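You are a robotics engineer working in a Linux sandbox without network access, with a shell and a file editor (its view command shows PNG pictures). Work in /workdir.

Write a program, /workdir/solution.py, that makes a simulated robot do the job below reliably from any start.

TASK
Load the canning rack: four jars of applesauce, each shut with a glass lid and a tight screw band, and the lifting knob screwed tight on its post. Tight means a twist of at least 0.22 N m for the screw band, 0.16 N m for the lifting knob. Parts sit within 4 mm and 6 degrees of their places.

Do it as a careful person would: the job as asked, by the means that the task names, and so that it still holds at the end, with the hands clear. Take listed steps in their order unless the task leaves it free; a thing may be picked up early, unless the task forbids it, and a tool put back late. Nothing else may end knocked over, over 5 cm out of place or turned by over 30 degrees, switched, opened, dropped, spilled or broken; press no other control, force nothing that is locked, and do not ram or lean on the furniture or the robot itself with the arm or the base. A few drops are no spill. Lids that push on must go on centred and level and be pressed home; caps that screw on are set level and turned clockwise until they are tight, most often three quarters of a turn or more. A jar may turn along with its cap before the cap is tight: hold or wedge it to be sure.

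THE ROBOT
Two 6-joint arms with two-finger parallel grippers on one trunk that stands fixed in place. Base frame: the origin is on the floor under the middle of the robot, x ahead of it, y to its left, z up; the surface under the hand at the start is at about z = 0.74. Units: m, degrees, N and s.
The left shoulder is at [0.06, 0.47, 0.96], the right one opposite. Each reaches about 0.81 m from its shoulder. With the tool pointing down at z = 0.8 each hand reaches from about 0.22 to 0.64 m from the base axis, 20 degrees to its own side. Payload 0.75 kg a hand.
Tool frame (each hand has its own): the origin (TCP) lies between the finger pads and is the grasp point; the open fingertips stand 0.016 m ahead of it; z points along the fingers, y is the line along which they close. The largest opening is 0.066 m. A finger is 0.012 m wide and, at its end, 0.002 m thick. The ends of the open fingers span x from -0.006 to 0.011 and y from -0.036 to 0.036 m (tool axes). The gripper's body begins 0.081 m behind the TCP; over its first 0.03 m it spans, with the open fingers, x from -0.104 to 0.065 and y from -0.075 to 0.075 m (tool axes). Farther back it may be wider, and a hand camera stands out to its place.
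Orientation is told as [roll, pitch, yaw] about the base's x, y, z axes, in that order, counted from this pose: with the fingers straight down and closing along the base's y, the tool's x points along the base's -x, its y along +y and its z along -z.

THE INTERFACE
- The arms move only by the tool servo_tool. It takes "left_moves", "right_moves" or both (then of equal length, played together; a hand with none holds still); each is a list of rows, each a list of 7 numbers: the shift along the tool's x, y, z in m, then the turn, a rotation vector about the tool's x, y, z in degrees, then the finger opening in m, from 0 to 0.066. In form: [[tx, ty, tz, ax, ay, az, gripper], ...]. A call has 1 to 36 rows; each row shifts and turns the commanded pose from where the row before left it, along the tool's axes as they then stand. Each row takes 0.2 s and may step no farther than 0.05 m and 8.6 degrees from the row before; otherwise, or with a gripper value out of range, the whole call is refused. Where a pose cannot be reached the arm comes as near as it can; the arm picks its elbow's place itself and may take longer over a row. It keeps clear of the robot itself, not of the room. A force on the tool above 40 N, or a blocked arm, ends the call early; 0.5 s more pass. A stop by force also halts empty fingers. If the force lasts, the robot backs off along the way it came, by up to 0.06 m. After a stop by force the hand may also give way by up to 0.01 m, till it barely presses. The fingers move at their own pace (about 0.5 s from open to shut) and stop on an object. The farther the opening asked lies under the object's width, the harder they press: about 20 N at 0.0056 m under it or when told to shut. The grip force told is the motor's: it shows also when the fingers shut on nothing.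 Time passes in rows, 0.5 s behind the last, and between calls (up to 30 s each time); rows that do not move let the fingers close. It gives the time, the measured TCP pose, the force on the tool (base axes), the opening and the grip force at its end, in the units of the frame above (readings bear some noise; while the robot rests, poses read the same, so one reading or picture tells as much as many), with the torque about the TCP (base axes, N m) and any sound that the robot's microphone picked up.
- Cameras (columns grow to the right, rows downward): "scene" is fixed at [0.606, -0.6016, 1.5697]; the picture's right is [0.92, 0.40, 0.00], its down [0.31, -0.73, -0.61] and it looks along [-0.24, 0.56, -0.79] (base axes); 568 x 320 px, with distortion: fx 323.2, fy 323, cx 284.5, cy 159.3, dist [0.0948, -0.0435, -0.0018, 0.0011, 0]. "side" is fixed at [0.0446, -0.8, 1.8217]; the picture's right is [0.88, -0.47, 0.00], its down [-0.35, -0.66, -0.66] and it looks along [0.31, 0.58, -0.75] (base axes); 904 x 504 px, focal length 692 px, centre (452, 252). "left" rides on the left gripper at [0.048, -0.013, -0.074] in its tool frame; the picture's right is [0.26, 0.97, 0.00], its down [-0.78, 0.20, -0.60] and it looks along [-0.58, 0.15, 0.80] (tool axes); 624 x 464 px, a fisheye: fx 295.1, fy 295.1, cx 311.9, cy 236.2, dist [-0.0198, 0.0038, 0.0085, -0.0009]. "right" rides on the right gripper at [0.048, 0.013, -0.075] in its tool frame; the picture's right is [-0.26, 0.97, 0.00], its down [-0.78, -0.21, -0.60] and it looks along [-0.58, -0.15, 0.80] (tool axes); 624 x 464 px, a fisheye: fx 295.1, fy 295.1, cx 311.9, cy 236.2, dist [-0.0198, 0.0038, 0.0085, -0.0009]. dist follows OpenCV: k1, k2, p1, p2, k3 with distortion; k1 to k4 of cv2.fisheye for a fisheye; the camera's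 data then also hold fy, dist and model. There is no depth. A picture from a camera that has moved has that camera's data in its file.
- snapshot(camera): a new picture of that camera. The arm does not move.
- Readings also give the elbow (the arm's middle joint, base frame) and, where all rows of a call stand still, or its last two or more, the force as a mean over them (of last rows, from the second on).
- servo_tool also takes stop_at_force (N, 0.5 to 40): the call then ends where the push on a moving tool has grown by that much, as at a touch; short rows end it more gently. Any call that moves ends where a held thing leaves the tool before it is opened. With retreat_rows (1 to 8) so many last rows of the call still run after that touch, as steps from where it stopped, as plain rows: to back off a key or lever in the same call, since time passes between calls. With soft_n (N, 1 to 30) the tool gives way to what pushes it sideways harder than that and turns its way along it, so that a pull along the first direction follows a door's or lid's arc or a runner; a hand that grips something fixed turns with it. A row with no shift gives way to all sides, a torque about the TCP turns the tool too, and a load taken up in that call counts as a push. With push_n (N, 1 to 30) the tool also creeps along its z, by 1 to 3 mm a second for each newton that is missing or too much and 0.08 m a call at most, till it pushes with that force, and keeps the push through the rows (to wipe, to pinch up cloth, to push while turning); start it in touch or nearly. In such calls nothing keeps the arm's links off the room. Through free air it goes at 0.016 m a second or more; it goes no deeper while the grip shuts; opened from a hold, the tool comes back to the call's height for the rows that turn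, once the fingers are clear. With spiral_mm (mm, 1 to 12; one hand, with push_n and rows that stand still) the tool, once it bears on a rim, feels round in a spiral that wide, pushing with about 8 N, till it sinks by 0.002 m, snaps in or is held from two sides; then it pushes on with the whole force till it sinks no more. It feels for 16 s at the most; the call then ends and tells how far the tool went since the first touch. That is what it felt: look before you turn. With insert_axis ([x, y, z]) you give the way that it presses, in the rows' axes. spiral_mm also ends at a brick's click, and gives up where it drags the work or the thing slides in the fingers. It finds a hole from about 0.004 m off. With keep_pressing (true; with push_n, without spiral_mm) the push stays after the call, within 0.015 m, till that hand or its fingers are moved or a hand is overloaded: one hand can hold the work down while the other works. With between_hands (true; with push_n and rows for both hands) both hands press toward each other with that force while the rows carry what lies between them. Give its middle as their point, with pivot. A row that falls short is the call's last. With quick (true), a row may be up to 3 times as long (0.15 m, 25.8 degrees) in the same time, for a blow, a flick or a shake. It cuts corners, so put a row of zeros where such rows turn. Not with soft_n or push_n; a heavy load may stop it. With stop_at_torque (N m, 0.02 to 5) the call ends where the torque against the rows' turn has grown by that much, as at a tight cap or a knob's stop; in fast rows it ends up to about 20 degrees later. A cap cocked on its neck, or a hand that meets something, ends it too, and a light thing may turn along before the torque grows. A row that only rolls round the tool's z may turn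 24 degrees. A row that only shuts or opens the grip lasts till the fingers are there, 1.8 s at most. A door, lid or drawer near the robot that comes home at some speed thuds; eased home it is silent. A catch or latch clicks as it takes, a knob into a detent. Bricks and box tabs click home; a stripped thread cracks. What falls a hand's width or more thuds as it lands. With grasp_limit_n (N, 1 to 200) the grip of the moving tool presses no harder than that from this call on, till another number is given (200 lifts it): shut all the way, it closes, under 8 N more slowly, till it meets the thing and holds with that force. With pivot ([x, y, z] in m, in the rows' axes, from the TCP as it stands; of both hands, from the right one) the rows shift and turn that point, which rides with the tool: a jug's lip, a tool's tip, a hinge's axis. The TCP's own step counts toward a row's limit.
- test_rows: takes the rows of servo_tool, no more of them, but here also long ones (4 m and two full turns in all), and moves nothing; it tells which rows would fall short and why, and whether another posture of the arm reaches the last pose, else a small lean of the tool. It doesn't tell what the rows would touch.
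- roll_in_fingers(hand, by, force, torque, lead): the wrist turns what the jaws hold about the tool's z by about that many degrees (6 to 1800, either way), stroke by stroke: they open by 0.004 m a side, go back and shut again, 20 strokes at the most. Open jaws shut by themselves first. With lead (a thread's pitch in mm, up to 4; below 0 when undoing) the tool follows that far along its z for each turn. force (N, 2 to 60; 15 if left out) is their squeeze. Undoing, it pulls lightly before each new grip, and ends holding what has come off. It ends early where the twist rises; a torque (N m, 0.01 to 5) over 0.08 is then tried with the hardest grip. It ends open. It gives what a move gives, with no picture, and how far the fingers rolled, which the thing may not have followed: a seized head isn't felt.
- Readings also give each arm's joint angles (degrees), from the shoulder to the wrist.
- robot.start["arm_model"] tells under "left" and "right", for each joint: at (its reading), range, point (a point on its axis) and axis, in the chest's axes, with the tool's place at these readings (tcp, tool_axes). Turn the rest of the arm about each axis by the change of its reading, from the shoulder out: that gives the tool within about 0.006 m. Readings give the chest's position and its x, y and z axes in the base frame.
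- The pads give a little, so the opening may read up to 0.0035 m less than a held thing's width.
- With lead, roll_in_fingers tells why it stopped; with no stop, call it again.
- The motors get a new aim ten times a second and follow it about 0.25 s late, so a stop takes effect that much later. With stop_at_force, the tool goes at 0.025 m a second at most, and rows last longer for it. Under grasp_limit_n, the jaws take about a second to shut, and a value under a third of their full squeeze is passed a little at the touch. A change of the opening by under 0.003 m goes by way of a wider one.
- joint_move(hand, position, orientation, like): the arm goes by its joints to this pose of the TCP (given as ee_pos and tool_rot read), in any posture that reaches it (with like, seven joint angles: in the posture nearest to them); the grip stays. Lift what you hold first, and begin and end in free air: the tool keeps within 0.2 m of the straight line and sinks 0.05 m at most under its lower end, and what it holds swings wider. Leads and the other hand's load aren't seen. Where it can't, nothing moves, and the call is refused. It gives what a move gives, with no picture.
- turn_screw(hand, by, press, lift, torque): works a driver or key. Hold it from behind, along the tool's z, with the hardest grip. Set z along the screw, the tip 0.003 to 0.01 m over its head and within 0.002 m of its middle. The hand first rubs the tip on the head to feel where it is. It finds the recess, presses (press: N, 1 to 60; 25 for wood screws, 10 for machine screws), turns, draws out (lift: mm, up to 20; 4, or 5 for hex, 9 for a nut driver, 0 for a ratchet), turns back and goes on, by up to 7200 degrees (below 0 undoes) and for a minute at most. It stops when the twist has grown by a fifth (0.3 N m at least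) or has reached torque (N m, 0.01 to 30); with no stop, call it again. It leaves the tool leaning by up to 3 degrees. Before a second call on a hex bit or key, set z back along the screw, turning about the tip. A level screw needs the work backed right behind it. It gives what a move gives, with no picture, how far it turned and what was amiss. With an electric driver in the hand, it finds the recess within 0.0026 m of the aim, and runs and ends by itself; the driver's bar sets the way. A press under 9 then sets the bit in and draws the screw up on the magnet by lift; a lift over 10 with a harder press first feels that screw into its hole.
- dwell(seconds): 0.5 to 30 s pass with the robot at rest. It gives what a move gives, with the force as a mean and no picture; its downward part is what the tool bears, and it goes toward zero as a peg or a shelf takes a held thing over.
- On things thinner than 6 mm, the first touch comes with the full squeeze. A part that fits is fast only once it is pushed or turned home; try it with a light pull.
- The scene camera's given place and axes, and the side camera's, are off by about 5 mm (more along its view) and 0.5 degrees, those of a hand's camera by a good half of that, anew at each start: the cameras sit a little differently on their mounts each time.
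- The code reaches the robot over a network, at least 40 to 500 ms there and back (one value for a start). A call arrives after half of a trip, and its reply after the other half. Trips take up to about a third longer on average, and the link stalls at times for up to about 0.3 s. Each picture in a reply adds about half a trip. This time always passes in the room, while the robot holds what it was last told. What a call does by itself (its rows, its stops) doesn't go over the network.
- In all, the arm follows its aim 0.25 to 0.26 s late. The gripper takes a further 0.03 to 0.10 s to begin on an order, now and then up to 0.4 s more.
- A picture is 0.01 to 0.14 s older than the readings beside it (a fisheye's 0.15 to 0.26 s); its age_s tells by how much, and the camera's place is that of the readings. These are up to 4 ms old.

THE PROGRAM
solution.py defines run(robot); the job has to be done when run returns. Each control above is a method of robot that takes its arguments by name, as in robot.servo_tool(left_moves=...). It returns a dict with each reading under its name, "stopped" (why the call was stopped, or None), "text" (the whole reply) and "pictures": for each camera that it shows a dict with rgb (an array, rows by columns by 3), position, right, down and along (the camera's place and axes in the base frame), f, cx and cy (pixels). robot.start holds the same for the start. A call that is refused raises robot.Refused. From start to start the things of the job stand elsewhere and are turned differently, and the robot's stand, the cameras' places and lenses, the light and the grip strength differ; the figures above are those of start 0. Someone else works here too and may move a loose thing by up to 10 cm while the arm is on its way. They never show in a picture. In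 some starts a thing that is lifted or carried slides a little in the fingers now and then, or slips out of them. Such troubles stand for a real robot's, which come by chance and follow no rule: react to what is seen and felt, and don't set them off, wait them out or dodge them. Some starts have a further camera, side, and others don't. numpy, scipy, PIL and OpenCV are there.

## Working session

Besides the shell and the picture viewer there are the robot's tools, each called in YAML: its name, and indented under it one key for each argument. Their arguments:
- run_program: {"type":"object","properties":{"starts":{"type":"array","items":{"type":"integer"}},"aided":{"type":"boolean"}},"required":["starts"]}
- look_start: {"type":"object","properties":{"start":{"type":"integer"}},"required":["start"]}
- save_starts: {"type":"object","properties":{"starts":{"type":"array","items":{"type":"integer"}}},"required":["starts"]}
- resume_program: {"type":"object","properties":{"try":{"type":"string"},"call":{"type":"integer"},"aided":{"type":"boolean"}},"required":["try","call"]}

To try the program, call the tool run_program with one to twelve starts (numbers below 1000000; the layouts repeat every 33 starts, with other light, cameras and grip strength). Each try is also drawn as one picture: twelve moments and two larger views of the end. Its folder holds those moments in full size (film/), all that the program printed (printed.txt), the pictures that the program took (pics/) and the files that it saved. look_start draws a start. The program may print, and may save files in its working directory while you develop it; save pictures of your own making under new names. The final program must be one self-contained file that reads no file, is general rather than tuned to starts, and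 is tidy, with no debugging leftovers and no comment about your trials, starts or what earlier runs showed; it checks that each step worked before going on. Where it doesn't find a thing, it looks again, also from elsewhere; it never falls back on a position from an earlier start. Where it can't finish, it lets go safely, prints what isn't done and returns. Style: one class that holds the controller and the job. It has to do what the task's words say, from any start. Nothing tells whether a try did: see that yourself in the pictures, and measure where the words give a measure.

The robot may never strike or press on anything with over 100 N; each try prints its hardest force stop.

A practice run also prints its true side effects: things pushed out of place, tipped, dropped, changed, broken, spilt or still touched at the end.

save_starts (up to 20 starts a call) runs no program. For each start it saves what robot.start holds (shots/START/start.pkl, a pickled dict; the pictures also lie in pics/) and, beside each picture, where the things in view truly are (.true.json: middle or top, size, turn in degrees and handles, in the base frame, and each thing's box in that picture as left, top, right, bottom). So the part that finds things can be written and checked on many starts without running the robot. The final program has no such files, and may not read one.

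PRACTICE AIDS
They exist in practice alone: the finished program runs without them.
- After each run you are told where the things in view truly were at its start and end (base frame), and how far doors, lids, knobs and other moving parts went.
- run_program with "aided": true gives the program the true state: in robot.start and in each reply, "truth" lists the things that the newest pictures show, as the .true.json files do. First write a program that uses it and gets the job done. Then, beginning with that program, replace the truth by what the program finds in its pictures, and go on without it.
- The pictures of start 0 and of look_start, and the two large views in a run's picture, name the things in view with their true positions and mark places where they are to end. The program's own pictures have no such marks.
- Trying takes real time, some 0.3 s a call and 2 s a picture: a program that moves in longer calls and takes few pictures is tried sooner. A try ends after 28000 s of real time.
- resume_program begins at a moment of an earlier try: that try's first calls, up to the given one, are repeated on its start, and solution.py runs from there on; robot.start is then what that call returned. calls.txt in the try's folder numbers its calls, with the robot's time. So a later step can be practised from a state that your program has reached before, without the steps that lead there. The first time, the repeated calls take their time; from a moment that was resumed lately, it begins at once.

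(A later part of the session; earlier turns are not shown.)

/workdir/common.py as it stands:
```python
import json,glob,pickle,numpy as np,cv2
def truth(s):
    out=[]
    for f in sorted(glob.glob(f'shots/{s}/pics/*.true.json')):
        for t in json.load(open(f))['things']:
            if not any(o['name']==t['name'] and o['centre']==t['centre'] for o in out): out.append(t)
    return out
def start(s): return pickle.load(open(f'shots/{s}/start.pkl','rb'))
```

View /workdir/v/m.png

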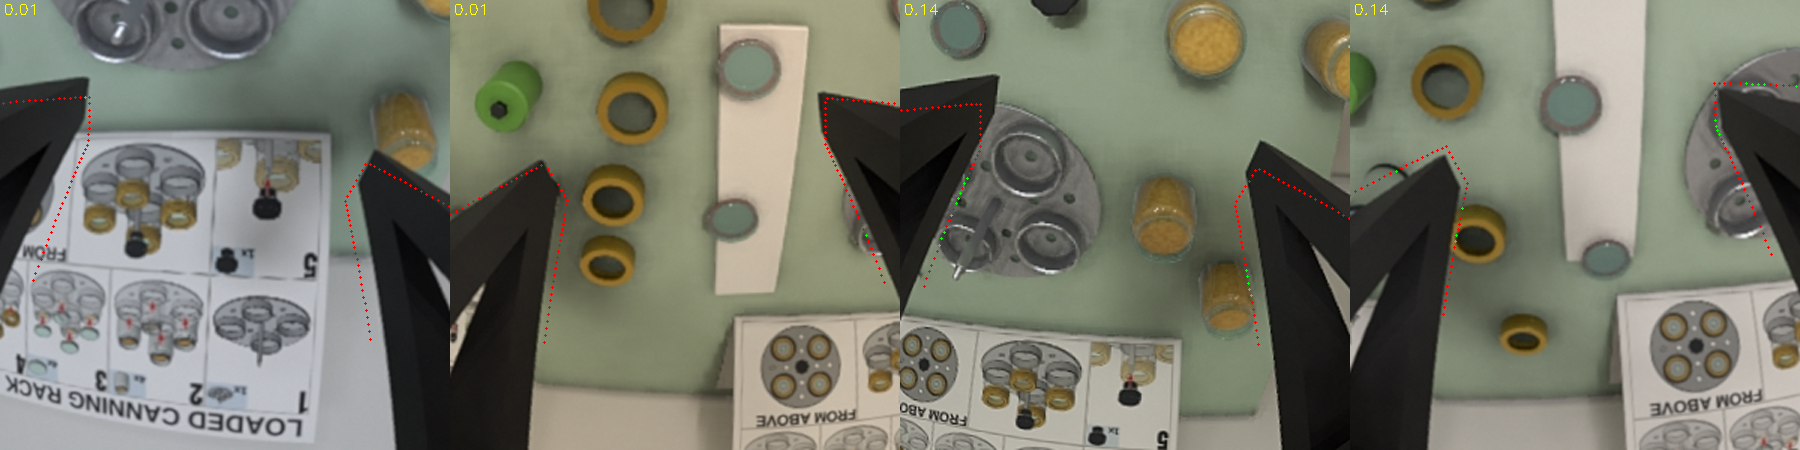

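```bash
cd /workdir; ls; cat vis.py; cat data.py; cat cal_f.py
```

```text
an1.py
an2.py
cal_f.py
common.py
data.py
exp1.py
exp10.py
exp11.py
exp12.py
exp13.py
exp2.py
exp3.py
exp4.py
exp5.py
exp6.py
exp7.py
exp8.py
exp9.py
geo.py
lay.py
lib0.py
lib1.py
lib2.py
mont.py
ov.py
pics
runs
shots
solution.py
start0
v
vis.py
zoom.py
import numpy as np, cv2
from types import SimpleNamespace
from scipy.spatial.transform import Rotation as Rot
from scipy.ndimage import map_coordinates
Z=np.array([0,0,1.]); TABLE=0.74
def rv(v): return Rot.from_rotvec(v).as_matrix()
def unit(v): return v/np.linalg.norm(v,axis=-1,keepdims=True)
def project(v,P):
    X=(np.asarray(P)-v.eye)@v.R; r=np.hypot(X[...,0],X[...,1])+1e-12; th=np.arctan2(r,X[...,2]); t2=th*th; k=v.dist
    s=th*(1+t2*(k[0]+t2*(k[1]+t2*(k[2]+t2*k[3]))))/r
    return X[...,:2]*s[...,None]*v.f+v.c
def rays(v,uv):
    a=(np.asarray(uv,float)-v.c)/v.f; d=np.linalg.norm(a,axis=-1)+1e-12; th=d; k=v.dist
    for _ in range(5):
        t2=th*th; th=d/(1+t2*(k[0]+t2*(k[1]+t2*(k[2]+t2*k[3]))))
    return np.concatenate([a*(np.sin(th)/d)[...,None],np.cos(th)[...,None]],-1)@v.R.T
def sample(im,uv,out=0.): return map_coordinates(im,[uv[...,1],uv[...,0]],order=1,cval=out)
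def chroma(rgb):
    L=np.log(cv2.GaussianBlur(np.asarray(rgb,np.float32),(0,0),0.8)+6)
    return L[...,0]-L[...,1],L[...,2]-L[...,1],L[...,1]
def table_colour(rgb):
    a,b,l=chroma(rgb); m=(l>np.log(55))&(l<np.log(245))&(a+b<-.2)&(a+b>-.75)&(a<.08)
    if m.sum()<3000: return None
    H,ea,eb=np.histogram2d(a[m],b[m],bins=(60,80),range=((-.45,.15),(-.65,.15)))
    i,j=np.unravel_index(cv2.GaussianBlur(H,(0,0),2).argmax(),H.shape)
    m&=np.hypot(a-ea[i]-.005,b-eb[j]-.005)<.05
    return np.array([np.median(a[m]),np.median(b[m]),np.median(l[m])])
def make(pic,tc=None):
    R=np.array([pic['right'],pic['down'],pic['along']],float).T; u,_,vt=np.linalg.svd(R)
    v=SimpleNamespace(eye=np.array(pic['position'],float),R=u@vt,f=np.array([pic['f'],pic.get('fy',pic['f'])]),c=np.array([pic['cx'],pic['cy']]),dist=pic['dist'],rgb=np.asarray(pic['rgb']))
    a,b,l=chroma(v.rgb); v.tc=tc=table_colour(v.rgb) if tc is None else tc
    v.a,v.b,v.l=a-tc[0],b-tc[1],l-tc[2]
    v.maps=dict(orange=np.clip((v.a-v.b-.15)/.55,0,1),red=np.clip(v.a/.25,-1,1),grey=np.clip((v.a+v.b)/.35,0,1),dark=np.clip((-v.l-.35)/.75,0,1))
    v.free=np.ones(a.shape,np.float32); v.free[:3]=v.free[-3:]=0; v.free[:,:3]=v.free[:,-3:]=0
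    yy,xx=np.indices(a.shape); v.free[np.hypot(xx-v.c[0],yy-v.c[1])>305]=0
    return v

def ring(r,z,at=(0,0),n=48):
    a=np.arange(n)*2*np.pi/n
    return np.stack([at[0]+r*np.cos(a),at[1]+r*np.sin(a),np.full(n,z)],-1)
def outline(v,P,closed):
    """indices i,j and share t of evenly spaced points on the outline"""
    uv=project(v,P)
    idx=cv2.convexHull(uv.astype(np.float32),returnPoints=False)[:,0] if closed else np.arange(len(P))
    if closed: idx=np.r_[idx,idx[0]]
    s=np.r_[0,np.cumsum(np.linalg.norm(np.diff(uv[idx],axis=0),axis=1))]
    n=int(np.clip(s[-1]/4,10,90)); k=np.interp((np.arange(n)+.5)/n*s[-1],s,np.arange(len(s)))
    i=k.astype(int); return idx[i],idx[i+1],(k-i)[:,None]
def edges(v,shape,c,R,w):
    out=[]; s=np.arange(-w-1,w+1.01,.5)
    for m,(cloud,key,sign,closed) in enumerate(shape):
        P=cloud@R.T+c; i,j,t=outline(v,P,closed); Q=P[i]*(1-t)+P[j]*t; uv=project(v,Q)
        d=unit(project(v,Q+1e-4*unit(P[j]-P[i]))-uv); n=np.stack([d[:,1],-d[:,0]],-1)
        line=uv[:,None]+s[:,None]*n[:,None]; prof=sample(v.maps[key],line)*sign
        g=(prof[:,:-4]-prof[:,4:])*(sample(v.free,line[:,2:-2])>.99); ss=s[2:-2]
        k=np.argmax(g*np.exp(-.5*(ss/w)**2),1); top=g[np.arange(len(g)),k]
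        near=np.clip(g-.5*top[:,None],0,None)*(abs(ss-ss[k][:,None])<=2.5)+1e-9
        off=(near*ss).sum(1)/near.sum(1); seen=sample(v.free,uv)>.99
        out.append((np.full(len(i),m),i,j,t,Q,n,uv+off[:,None]*n,np.clip((top-.06)/.14,0,1)*seen,seen))
    return [np.concatenate(x) for x in zip(*out)]
def trace(v,shape,c0,R0=np.eye(3),sigma=(.02,.02,.006,.03,.03,1e-4),reach=(12,8,5,3,3),full=False):
    x=np.zeros(6); sigma=np.array(sigma)
    for w in reach:
        c,R=c0+x[:3],rv(x[3:])@R0
        E=edges(v,shape,c,R,w); Q,n,goal,wt,seen=E[4:]
        uv=project(v,Q); G=np.stack([((project(v,Q+1e-5*e)-uv)*n).sum(1)/1e-5 for e in np.eye(3)],1)
        A=np.hstack([G,np.cross(Q-c,G)]); r=((goal-uv)*n).sum(1); d=np.zeros(6)
        for k in (1,.5,.3,.25):
            W=wt/(1+((r-A@d)/(k*w))**2)**2/(w*w/4)
            d=np.linalg.solve(A.T@(A*W[:,None])+np.diag(sigma**-2.),A.T@(W*r)-x/sigma**2)
        x+=d
    res=r-A@d; good=wt*(abs(res)<1.3)
    o=SimpleNamespace(at=c0+x[:3],R=rv(x[3:])@R0,score=good.sum()/max(seen.sum(),1),seen=seen.mean(),rms=np.sqrt((good*res**2).sum()/(good.sum()+1e-9)))
    if full: o.E=E; o.res=res
    return o
import pickle,numpy as np,cv2
from zoom import pics,grid
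from geo import rpose
from vis import *
S8=[204,307,410,513,616,719,822,925]
def load(tags,starts=S8):
    for s in starts:
        for i,e in enumerate(pics(f'023_start{s}')):
            if e['cam']!='scene' and e['tag'] in tags:
                e['s']=s; e['i']=i; yield e
def near(e,name):
    p=np.array(e['r'][e['cam']+'_ee_pos']); c=[t for t in e['truth'] if t['name']==name]
    return min(c,key=lambda t:np.linalg.norm(t['centre']-p)) if c else None
def show(v,o,shape,half=90,k=2,ctr=None,txt=''):
    u,w=(project(v,o.at) if ctr is None else np.array(ctr)).astype(int); im=cv2.cvtColor(v.rgb,cv2.COLOR_RGB2BGR)
    im=cv2.resize(cv2.copyMakeBorder(im,400,400,400,400,0)[w+400-half:w+400+half,u+400-half:u+400+half],None,fx=k,fy=k,interpolation=cv2.INTER_CUBIC)
    E=edges(v,shape,o.at,o.R,3); uv=project(v,E[4]); d=((E[6]-uv)*E[5]).sum(1)
    for p,wt,se,dd in zip(uv,E[7],E[8],d):
        cv2.circle(im,(int(round((p[0]-u+half+.5)*k-.5)),int(round((p[1]-w+half+.5)*k-.5))),1,(255,0,0) if not se else (0,255,0) if wt>.5 and abs(dd)<1.3 else (0,0,255),-1)
    cv2.putText(im,txt,(3,14),0,.5,(0,255,255)); return im
def calib(items,mk,th,rounds=3,sig=(.004,.004,.003,.03,.03,1e-4),tsig=.003):
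    """items: (view,c,R). joint fit of shape parameters th with per-view poses"""
    th=np.array(th,float); th0=th.copy(); sg=np.array(sig)
    for rd in range(rounds):
        H=np.diag(np.ones(len(th))/tsig**2); g=-(th-th0)/tsig**2; out=[]
        sh=mk(th); dsh=[mk(th+1e-5*e) for e in np.eye(len(th))]
        for v,c,R in items:
            o=trace(v,sh,c,R,sigma=(.01,.01,.006,*sig[3:]),reach=(16,10,6,4,3,3),full=True); out.append(o)
            if o.score<.25: continue
            m,i,j,t,Q,n,goal,wt,seen=edges(v,sh,o.at,o.R,3); uv=project(v,Q)
            G=np.stack([((project(v,Q+1e-5*e)-uv)*n).sum(1)/1e-5 for e in np.eye(3)],1); A=np.hstack([G,np.cross(Q-o.at,G)]); r=((goal-uv)*n).sum(1)
            Bm=np.zeros((len(r),len(th)))
            for k,s2 in enumerate(dsh):
                for mm in range(len(sh)):
                    q=m==mm; D=(s2[mm][0]-sh[mm][0])@o.R.T/1e-5; Bm[q,k]=((D[i[q]]*(1-t[q])+D[j[q]]*t[q])*G[q]).sum(1)
            W=wt/(1+(r/1.5)**2)**2/1.0; x=np.r_[o.at-c,Rot.from_matrix(o.R@R.T).as_rotvec()]
            Haa=np.linalg.inv(A.T@(A*W[:,None])+np.diag(sg**-2.)); Hab=A.T@(Bm*W[:,None]); ga=A.T@(W*r)-x/sg**2
            H+=Bm.T@(Bm*W[:,None])-Hab.T@Haa@Hab; g+=Bm.T@(W*r)-Hab.T@Haa@ga
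        th=th+np.linalg.solve(H,g)
        print(rd,np.round(th*1000,2),'score',np.round(np.percentile([o.score for o in out],[0,10,50]),2),'rms %.2f'%np.median([o.rms for o in out]))
    return th,out
from data import *
from common import start
def fing(th,w):
    out=[]
    for s in (1,-1):
        O=[th[0],s*(w/2+th[1]),-.010]; A=[th[2],s*(w/2+th[3]),th[4]]; B=[th[5],s*(w/2+th[6]),th[7]]; I=[th[8],s*(w/2+th[9]),-.025]
        out.append((np.array([O,A,B,I]),'dark',s,False))
    return out
if __name__=='__main__':
    items=[]
    for e in load(('survey',)):
        if e['i']%2: items.append((make(e['pic']),*rpose(e['r'],e['cam'])))
    for s in range(0,33):
        r=start(s)
        for h in('left','right'):
            try: items.append((make(r['pictures'][h]),*rpose(r,h)))
            except Exception as ex: print(s,h,ex)
    th=[.014,.016,.007,.001,.016,-.005,0,.016,-.011,0]
    v,c,R=items[0]
    for sgn in (1,-1):
        print([round(trace(v,[(a,b,s*sgn,d) for a,b,s,d in fing(th,.066)],c,R,sigma=(.01,.01,.006,1e-4,1e-4,1e-4),reach=(16,10,6,4,3,3)).score,2) for v,c,R in items[:8]])
    th,out=calib(items,lambda t:fing(t,.066),th,rounds=5,sig=(.002,.002,.002,1e-4,1e-4,1e-4),tsig=.002)
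    D=np.array([R.T@(o.at-c) for o,(v,c,R) in zip(out,items)])*1000; print(D.mean(0),D.std(0)); print(np.round(D[:12],2))
    k=np.argsort([o.score for o in out]); grid([show(items[i][0],out[i],fing(th,.066),150,1.5,(312,250),'%.2f'%out[i].score) for i in list(k[:2])+list(k[-2:])],4)
```

```bash
cd /workdir; cat lib2.py; cat common.py geo.py mont.py zoom.py
```

```text
import numpy as np, pickle, time, os, sys, warnings
from scipy.spatial.transform import Rotation as Rot
warnings.simplefilter('ignore')
np.set_printoptions(suppress=True,linewidth=200,precision=4)
R0=np.diag([-1.,1,-1]); L1,L2,L3=0.3059,0.300,0.1997
Z=np.array([0,0,1.])
J='preserving jar'; Ld='glass lid'; B='screw band'; K='lifting knob'; RK='canning rack'
def rv(v): return Rot.from_rotvec(v).as_matrix()
def logm(R): return Rot.from_matrix(R).as_rotvec()
def wrap(a): return (np.asarray(a)+180)%360-180
def shoulder(h): return np.array([0.06,0.47 if h=='left' else -0.47,0.9602])
def ik(h,p,R):
    w=p-R[:,2]*L3-shoulder(h)
    b=np.arctan2(w[1],w[0]); r=np.hypot(w[0],w[1]); d=np.hypot(r,w[2])
    e=np.pi-np.arccos(np.clip((L1*L1+L2*L2-d*d)/(2*L1*L2),-1,1))
    a=np.arctan2(w[2],r)+np.arccos(np.clip((L1*L1+d*d-L2*L2)/(2*L1*d),-1,1))
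    M=(rv([0,0,b])@rv([0,e-a,0])).T@R[:,[2,1,0]]*[1,1,-1]
    u,v,t=Rot.from_matrix(M).as_euler('XYX',degrees=True)
    if abs(u)>90: u,v,t=wrap(u+180),-v,wrap(t+180)
    return np.array([*np.degrees([b,np.pi/2-a,e]),u,v,t])
def fk(h,q):
    b,a,e=np.radians(q[:3]); Rf=rv([0,0,b])@rv([0,e+a-np.pi/2,0])
    w=shoulder(h)+rv([0,0,b])@np.array([np.sin(a),0,np.cos(a)])*L1+Rf[:,0]*L2
    R=((Rf@Rot.from_euler('XYX',q[3:],degrees=True).as_matrix())*[1,1,-1])[:,[2,1,0]]
    return w+R[:,2]*L3,R
def lag(q):
    b,a,e,_,w,_=np.radians(q); F=0.55*L1*np.sin(a)+0.3*L2*np.sin(a+e)+0.1*L3*np.sin(a+e+w)
    lo=np.array([-.18,2*F,-.1,-.17,-.28,-.18]); hi=np.array([.18,.8+9*F,.95,.17,.28,.18])
    return (lo+hi)/2,(hi-lo)/2
def down(yaw=0,tilt=0,az=None):
    az=yaw if az is None else az
    return rv([0,0,np.radians(az)])@rv([0,-np.radians(tilt),0])@rv([0,0,np.radians(yaw-az)])@R0
def azim(h,p):
    d=np.array(p)[:2]-shoulder(h)[:2]; return np.degrees(np.arctan2(d[1],d[0]))
def euler(R): return [float(v) for v in Rot.from_matrix(R@R0).as_euler('xyz',degrees=True)]
def reach(h,p,emin=24,zs=(0,)):
    for t in range(0,80,2):
        R=down(azim(h,p),t)
        if all(ik(h,np.array(p)+Z*z,R)[2]>emin for z in zs): return R
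class X:
    def __init__(s,robot):
        s.robot=robot; s.r=robot.start; s.log=[]; s.T=robot.start.get('truth')
        s.cmd={};s.bias={};s.play={};s.grip={}
        for h in('left','right'):
            s.sync(h); s.grip[h]=0.066 if s.r[h+'_finger_force']<2 else 0.0
    def sync(s,h,exact=False):
        q=s.q(h); s.cmd[h]=s.pose(h) if exact else fk(h,q-lag(q)[0]); s.bias[h]=np.zeros(6); s.play[h]=np.zeros(6)
    def pose(s,h): return np.array(s.r[h+'_ee_pos']), Rot.from_euler('xyz',s.r[h+'_tool_rot'],degrees=True).as_matrix()@R0
    def q(s,h): return ik(h,*s.pose(h))
    def call(s,name,**k):
        r=getattr(s.robot,name)(**k); s.r=r
        if r.get('truth'): s.T=r['truth']
        s.log.append(dict(kind=name,args=k,r=r))
        if r['stopped']:
            print('  STOP',r['stopped'][:150])
            for h in('left','right'):
                if h+'_moves' in k or k.get('hand')==h: s.sync(h)
        for l in r['text'].split('\n'):
            if 'out of reach' in l: print('   !!',l[:160])
        return r
    def snap(s,c,tag=''):
        r=s.robot.snapshot(camera=c); s.log.append(dict(kind='snap',cam=c,tag=tag,pic=r['pictures'][c],r=s.r,truth=r.get('truth')))
        if r.get('truth'): s.T=r['truth']
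        return r['pictures'][c]
    def thing(s,name,near):
        c=[t for t in s.T if t['name']==name]
        return min(c,key=lambda t:np.linalg.norm(np.array(t['centre'])[:len(near)]-near)) if c else None
    def at(s,name,near): return np.array(s.thing(name,near)['centre'])
    def rows(s,h,p,R):
        p0,Ra=s.cmd[h]; w=logm(Ra.T@R); n=int(max(1,np.ceil(np.linalg.norm(p-p0)/.049),np.ceil(np.degrees(np.linalg.norm(w))/8.5)))
        s.cmd[h]=(p,R)
        return [[*map(float,(Ra@rv(w*i/n)).T@(p-p0)/n),*map(float,np.degrees(w/n)),float(s.grip[h])] for i in range(n)]
    def send(s,h,rows,**k):
        for i in range(0,len(rows),36):
            r=s.call('servo_tool',**{h+'_moves':rows[i:i+36]},**k)
            if r['stopped']: break
        return r
    def aim(s,h,q,play):
        mid,half=lag(q); p,R=fk(h,q-mid+play*half)
        return p-s.bias[h][:3],rv(-s.bias[h][3:])@R
    def path(s,h,qs,learn=0,hold=2,relax=True,**k):
        qp=s.q(h); rows=[]
        for q in qs:
            s.play[h]=np.clip(s.play[h]+wrap(q-qp)/0.06,-1,1); qp=q
            rows+=s.rows(h,*s.aim(h,q,s.play[h]))
        rows+=[[0,0,0,0,0,0,s.grip[h]]]*hold
        if relax: rows+=s.rows(h,*s.aim(h,q,0))
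        r=s.send(h,rows,**k)
        if learn and not r['stopped']:
            (p,R),(p1,R1)=s.pose(h),fk(h,q)
            s.bias[h]=np.clip(s.bias[h]+learn*np.r_[p-p1,logm(R@R1.T)],-np.repeat([.02,.06],3),np.repeat([.02,.06],3))
        return r
    def move(s,h,p1,R1=None,step=0.02,turn=6,learn=0,**k):
        p0,Ra=s.pose(h); p1=np.array(p1,float); R1=Ra if R1 is None else R1; w=logm(Ra.T@R1)
        n=int(max(1,np.ceil(np.linalg.norm(p1-p0)/step),np.ceil(np.degrees(np.linalg.norm(w))/turn)))
        u=[(i+1)/n for i in range(n)]
        if n>1 or np.linalg.norm(p1-p0)>0.004: u=u[:-1]+[1-.4/n,1-.12/n,1]
        return s.path(h,[ik(h,p0+(p1-p0)*t,Ra@rv(w*t)) for t in u],learn=learn,**k)
    def settle(s,h,p,R,tol=0.0007,n=4,back=Z*0.012,gain=(.9,.7,.6,.5,.5,.5,.5,.5),prof=(0,0,.3,.6,.85,1),dm=(.5,.8,.8,1,1,1)):
        p=np.array(p,float); q1=ik(h,p,R); d=wrap(ik(h,p+back,R)-q1)
        d=np.where(abs(d)>.05,np.sign(d),1)*np.maximum(abs(d),dm); es=[]
        for i in range(n):
            s.path(h,[q1+d*(1-u) for u in prof],learn=gain[i]); e=s.pose(h)[0]-p; es.append(np.round(e*1000,1))
            if np.hypot(*e[:2])<tol and abs(e[2])<.002: break
        return es
    def jm(s,h,p,R):
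        q=ik(h,np.array(p,float),R); s.bias[h]=np.zeros(6); s.play[h]=np.zeros(6); pc,Rc=s.aim(h,q,0)
        r=s.call('joint_move',hand=h,position=[float(v) for v in pc],orientation=euler(Rc)); s.cmd[h]=(pc,Rc); return r
    def jaw(s,h,w,**k):
        s.grip[h]=w; return s.call('servo_tool',**{h+'_moves':[[0,0,0,0,0,0,w]]*2},**k)
    def show(s,h,tag,*things):
        r=s.r; print(tag,r[h+'_ee_pos'],r[h+'_tool_rot'],'F',r[h+'_contact_force'],'T',r[h+'_wrist_torque'][2],'w',r[h+'_grip_width'],r[h+'_finger_force'],*[(t['centre'],t['yaw'],t['tilt']) if t else None for t in (s.thing(n,s.pose(h)[0]) for n in things)])
    def extra(s):
        print('   |',' ; '.join(l for l in s.r['text'].split('\n') if not l.startswith(('left_','right_','chest','time')) and 'joints allow' not in l))
    def park(s,h): s.move(h,[0.27,0.42*(1 if h=='left' else -1),1.0],down(),step=.045,turn=8)
    def pick(s,h,name,near,z,R,hover=0.05,force=20):
        p=np.array([*near[:2],z]); s.grip[h]=.066
        s.move(h,p+Z*.13,R,step=.04,turn=8); s.move(h,p+Z*hover,R); s.snap(h,'hover '+name); c=s.at(name,near); p[:2]=c[:2]
        s.settle(h,p+Z*.025,R,tol=.001,n=2); s.snap(h,'pre '+name); s.move(h,p,R); s.jaw(h,0,grasp_limit_n=force); s.show(h,'grip'); s.move(h,p+Z*.13,R); s.snap(h,'held '+name); s.show(h,'held',name)
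    def held(s,h,name):
        s.snap(h,'held'); return s.at(name,s.pose(h)[0])-s.pose(h)[0]
    def over(s,h,name,tgt,R,n=2):
        for i in range(n):
            off=s.held(h,name); es=s.settle(h,np.array(tgt)-off,R,tol=.0007,n=3)
        s.snap(h,'over '+name); s.show(h,'over',name)
    def save(s): pickle.dump(s.log,open('log.pkl','wb'))
def run(robot):
    x=X(robot)
    try: main(x)
    finally: x.save()
import json,glob,pickle,numpy as np,cv2
def truth(s):
    out=[]
    for f in sorted(glob.glob(f'shots/{s}/pics/*.true.json')):
        for t in json.load(open(f))['things']:
            if not any(o['name']==t['name'] and o['centre']==t['centre'] for o in out): out.append(t)
    return out
def start(s): return pickle.load(open(f'shots/{s}/start.pkl','rb'))
import numpy as np, cv2
from scipy.spatial.transform import Rotation as Rot
from scipy.optimize import least_squares
from scipy.ndimage import map_coordinates
R0=np.diag([-1.,1,-1])
def rv(v): return Rot.from_rotvec(v).as_matrix()
def campose(pic):
    R=np.array([pic['right'],pic['down'],pic['along']],float).T
    u,_,vt=np.linalg.svd(R); return np.array(pic['position'],float),u@vt
def proj_c(pic,X):
    x,y,z=X[...,0],X[...,1],X[...,2]
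    if pic.get('model')=='fisheye':
        r=np.hypot(x,y)+1e-12; th=np.arctan2(r,z); k=pic['dist']; t2=th*th
        s=th*(1+t2*(k[0]+t2*(k[1]+t2*(k[2]+t2*k[3]))))/r
        a,b=x*s,y*s
    else:
        a,b=x/z,y/z
        if 'dist' in pic:
            k1,k2,p1,p2,k3=pic['dist']; r2=a*a+b*b; s=1+r2*(k1+r2*(k2+r2*k3))
            a,b=a*s+2*p1*a*b+p2*(r2+2*a*a), b*s+p1*(r2+2*b*b)+2*p2*a*b
    return np.stack([pic['f']*a+pic['cx'],pic.get('fy',pic['f'])*b+pic['cy']],-1)
def proj(pic,P,pose=None):
    c,R=pose if pose is not None else campose(pic)
    return proj_c(pic,(np.asarray(P)-c)@R)
def ray_c(pic,uv):
    uv=np.asarray(uv,float); a=(uv[...,0]-pic['cx'])/pic['f']; b=(uv[...,1]-pic['cy'])/pic.get('fy',pic['f'])
    d=np.hypot(a,b)+1e-12; th=d.copy(); k=pic['dist']
    for _ in range(8):
        t2=th*th; th=d/(1+t2*(k[0]+t2*(k[1]+t2*(k[2]+t2*k[3]))))
    return np.stack([a/d*np.sin(th),b/d*np.sin(th),np.cos(th)],-1)
def circle(c,r,n=90):
    a=np.linspace(0,2*np.pi,n,endpoint=False); return np.array(c)+r*np.stack([np.cos(a),np.sin(a),0*a],-1)
def draw(im,uv,k,col,off=(0,0)):
    for p in uv: cv2.circle(im,(int(round((p[0]-off[0]+.5)*k-.5)),int(round((p[1]-off[1]+.5)*k-.5))),1,col,-1)
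def ik(h,p,R,L1=0.3059,L2=0.300,L3=0.1997):
    sg=1 if h=='left' else -1
    w=p-R[:,2]*L3-np.array([0.06,0.47*sg,0.9602])
    b=np.arctan2(w[1],w[0]); r=np.hypot(w[0],w[1]); d=np.hypot(r,w[2])
    e=np.pi-np.arccos(np.clip((L1*L1+L2*L2-d*d)/(2*L1*L2),-1,1))
    a=np.arctan2(w[2],r)+np.arccos(np.clip((L1*L1+d*d-L2*L2)/(2*L1*d),-1,1))
    Rf=rv([0,0,b])@rv([0,e-a,0])
    M=Rf.T@R[:,[2,1,0]]*[1,1,-1]
    q=Rot.from_matrix(M).as_euler('XYX')
    return np.degrees([b,np.pi/2-a,e,*q])
def rpose(r,h): return np.array(r[h+'_ee_pos']), Rot.from_euler('xyz',r[h+'_tool_rot'],degrees=True).as_matrix()@R0
import pickle,sys,cv2,numpy as np
def mont(run,sel=None,cols=3,crop=None,k=1,out='v/m.png'):
    L=[e for e in pickle.load(open(f'runs/{run}/log.pkl','rb')) if e['kind']=='snap']
    ims=[]
    for i,e in enumerate(L):
        if sel is not None and i not in sel: continue
        im=cv2.cvtColor(np.asarray(e['pic']['rgb']),cv2.COLOR_RGB2BGR)
        im=cv2.resize(im,(624,464))
        if crop: im=im[crop[1]:crop[3],crop[0]:crop[2]]
        im=cv2.resize(im,None,fx=k,fy=k,interpolation=cv2.INTER_CUBIC)
        cv2.putText(im,f"{i} {e['tag']}",(4,16),0,.5,(0,255,255),1); ims.append(im)
    while len(ims)%cols: ims.append(ims[0]*0)
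    cv2.imwrite(out,np.vstack([np.hstack(ims[i:i+cols]) for i in range(0,len(ims),cols)]))
    return L
import pickle,cv2,numpy as np
from geo import *
def pics(run):
    D=pickle.load(open(f'runs/{run}/log.pkl','rb'))
    if isinstance(D,tuple):
        return [dict(e,truth=D[0],cam=e['h']) for e in D[-1] if e.get('pic')]
    return [e for e in D if e['kind']=='snap']
def zoom(e,c,half=80,k=3,gain=1.0):
    im=cv2.cvtColor(np.asarray(e['pic']['rgb']),cv2.COLOR_RGB2BGR)
    u,v=(proj(e['pic'],np.array(c)) if len(c)==3 else np.array(c)).astype(int)
    im=cv2.copyMakeBorder(im,300,300,300,300,0)[v+300-half:v+300+half,u+300-half:u+300+half]
    return cv2.resize(np.clip(im*gain,0,255).astype(np.uint8),None,fx=k,fy=k,interpolation=cv2.INTER_CUBIC),(u-half,v-half)
def grid(ims,cols,out='v/m.png'):
    ims=list(ims); H=max(i.shape[0] for i in ims); W=max(i.shape[1] for i in ims)
    ims=[cv2.copyMakeBorder(i,0,H-i.shape[0],0,W-i.shape[1],0) for i in ims]
    while len(ims)%cols: ims.append(ims[0]*0)
    cv2.imwrite(out,np.vstack([np.hstack(ims[i:i+cols]) for i in range(0,len(ims),cols)]))
def closest(runs,name,n=3,maxang=45):
    out=[]
    for r in runs:
        for i,e in enumerate(pics(r)):
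            if e['cam'] not in('left','right'): continue
            c,R=campose(e['pic'])
            for t in e['truth'] or []:
                if t['name']==name:
                    d=np.array(t['centre'])-c
                    if np.degrees(np.arccos(d@R[:,2]/np.linalg.norm(d)))<maxang: out.append((np.linalg.norm(d),r,i,e,t))
    out.sort(key=lambda a:a[0]); return out
```

```bash
cd /workdir; sed -i "s/'dark',s,False/'dark',-s,False/; s/th=\[.014,.016,.007,.001,.016,-.005,0,.016,-.011,0\]/th=[.014,.016,.007,.001,.016,-.002,0,.016,-.011,0]/" cal_f.py; time python cal_f.py
```

```text
[np.float64(0.53), np.float64(0.49), np.float64(0.5), np.float64(0.47), np.float64(0.52), np.float64(0.51), np.float64(0.51), np.float64(0.48)]
[np.float64(0.03), np.float64(0.04), np.float64(0.01), np.float64(0.08), np.float64(0.11), np.float64(0.1), np.float64(0.02), np.float64(0.03)]
0 [ 13.48  13.39   9.05  -0.58  13.02  -0.08  -1.09  12.4  -11.97   1.66] score [0.43 0.47 0.51] rms 0.59
1 [ 13.71  11.54   9.48  -0.91  13.17   0.12  -1.24  12.56 -12.62   2.09] score [0.79 0.83 0.9 ] rms 0.49
2 [ 13.82  11.     9.56  -0.98  13.16   0.18  -1.28  12.56 -12.75   2.18] score [0.86 0.93 0.98] rms 0.37
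3 [ 13.85  10.86   9.58  -1.01  13.16   0.18  -1.28  12.56 -12.79   2.21] score [0.85 0.93 0.99] rms 0.36
4 [ 13.86  10.8    9.58  -1.01  13.16   0.18  -1.28  12.57 -12.8    2.21] score [0.84 0.93 0.99] rms 0.36
[ 0.02910839  0.00265389 -0.08315477] [2.45399925 1.63866353 2.90596981]
[[-2.52 -1.49  2.67]
 [-2.83 -1.56  1.85]
 [-2.7   2.54 -1.33]
 [-2.15  2.73 -2.49]
 [-0.57 -0.61  5.7 ]
 [-0.28 -0.57  4.96]
 [-1.13  1.12 -2.75]
 [-1.28  1.29 -3.03]
 [-4.07  0.03  6.22]
 [-3.86 -0.24  5.42]
 [-1.93  0.55 -2.49]
 [-1.83  0.87 -2.23]]
real	0m5.868s
user	0m4.932s
sys	0m1.140s
```

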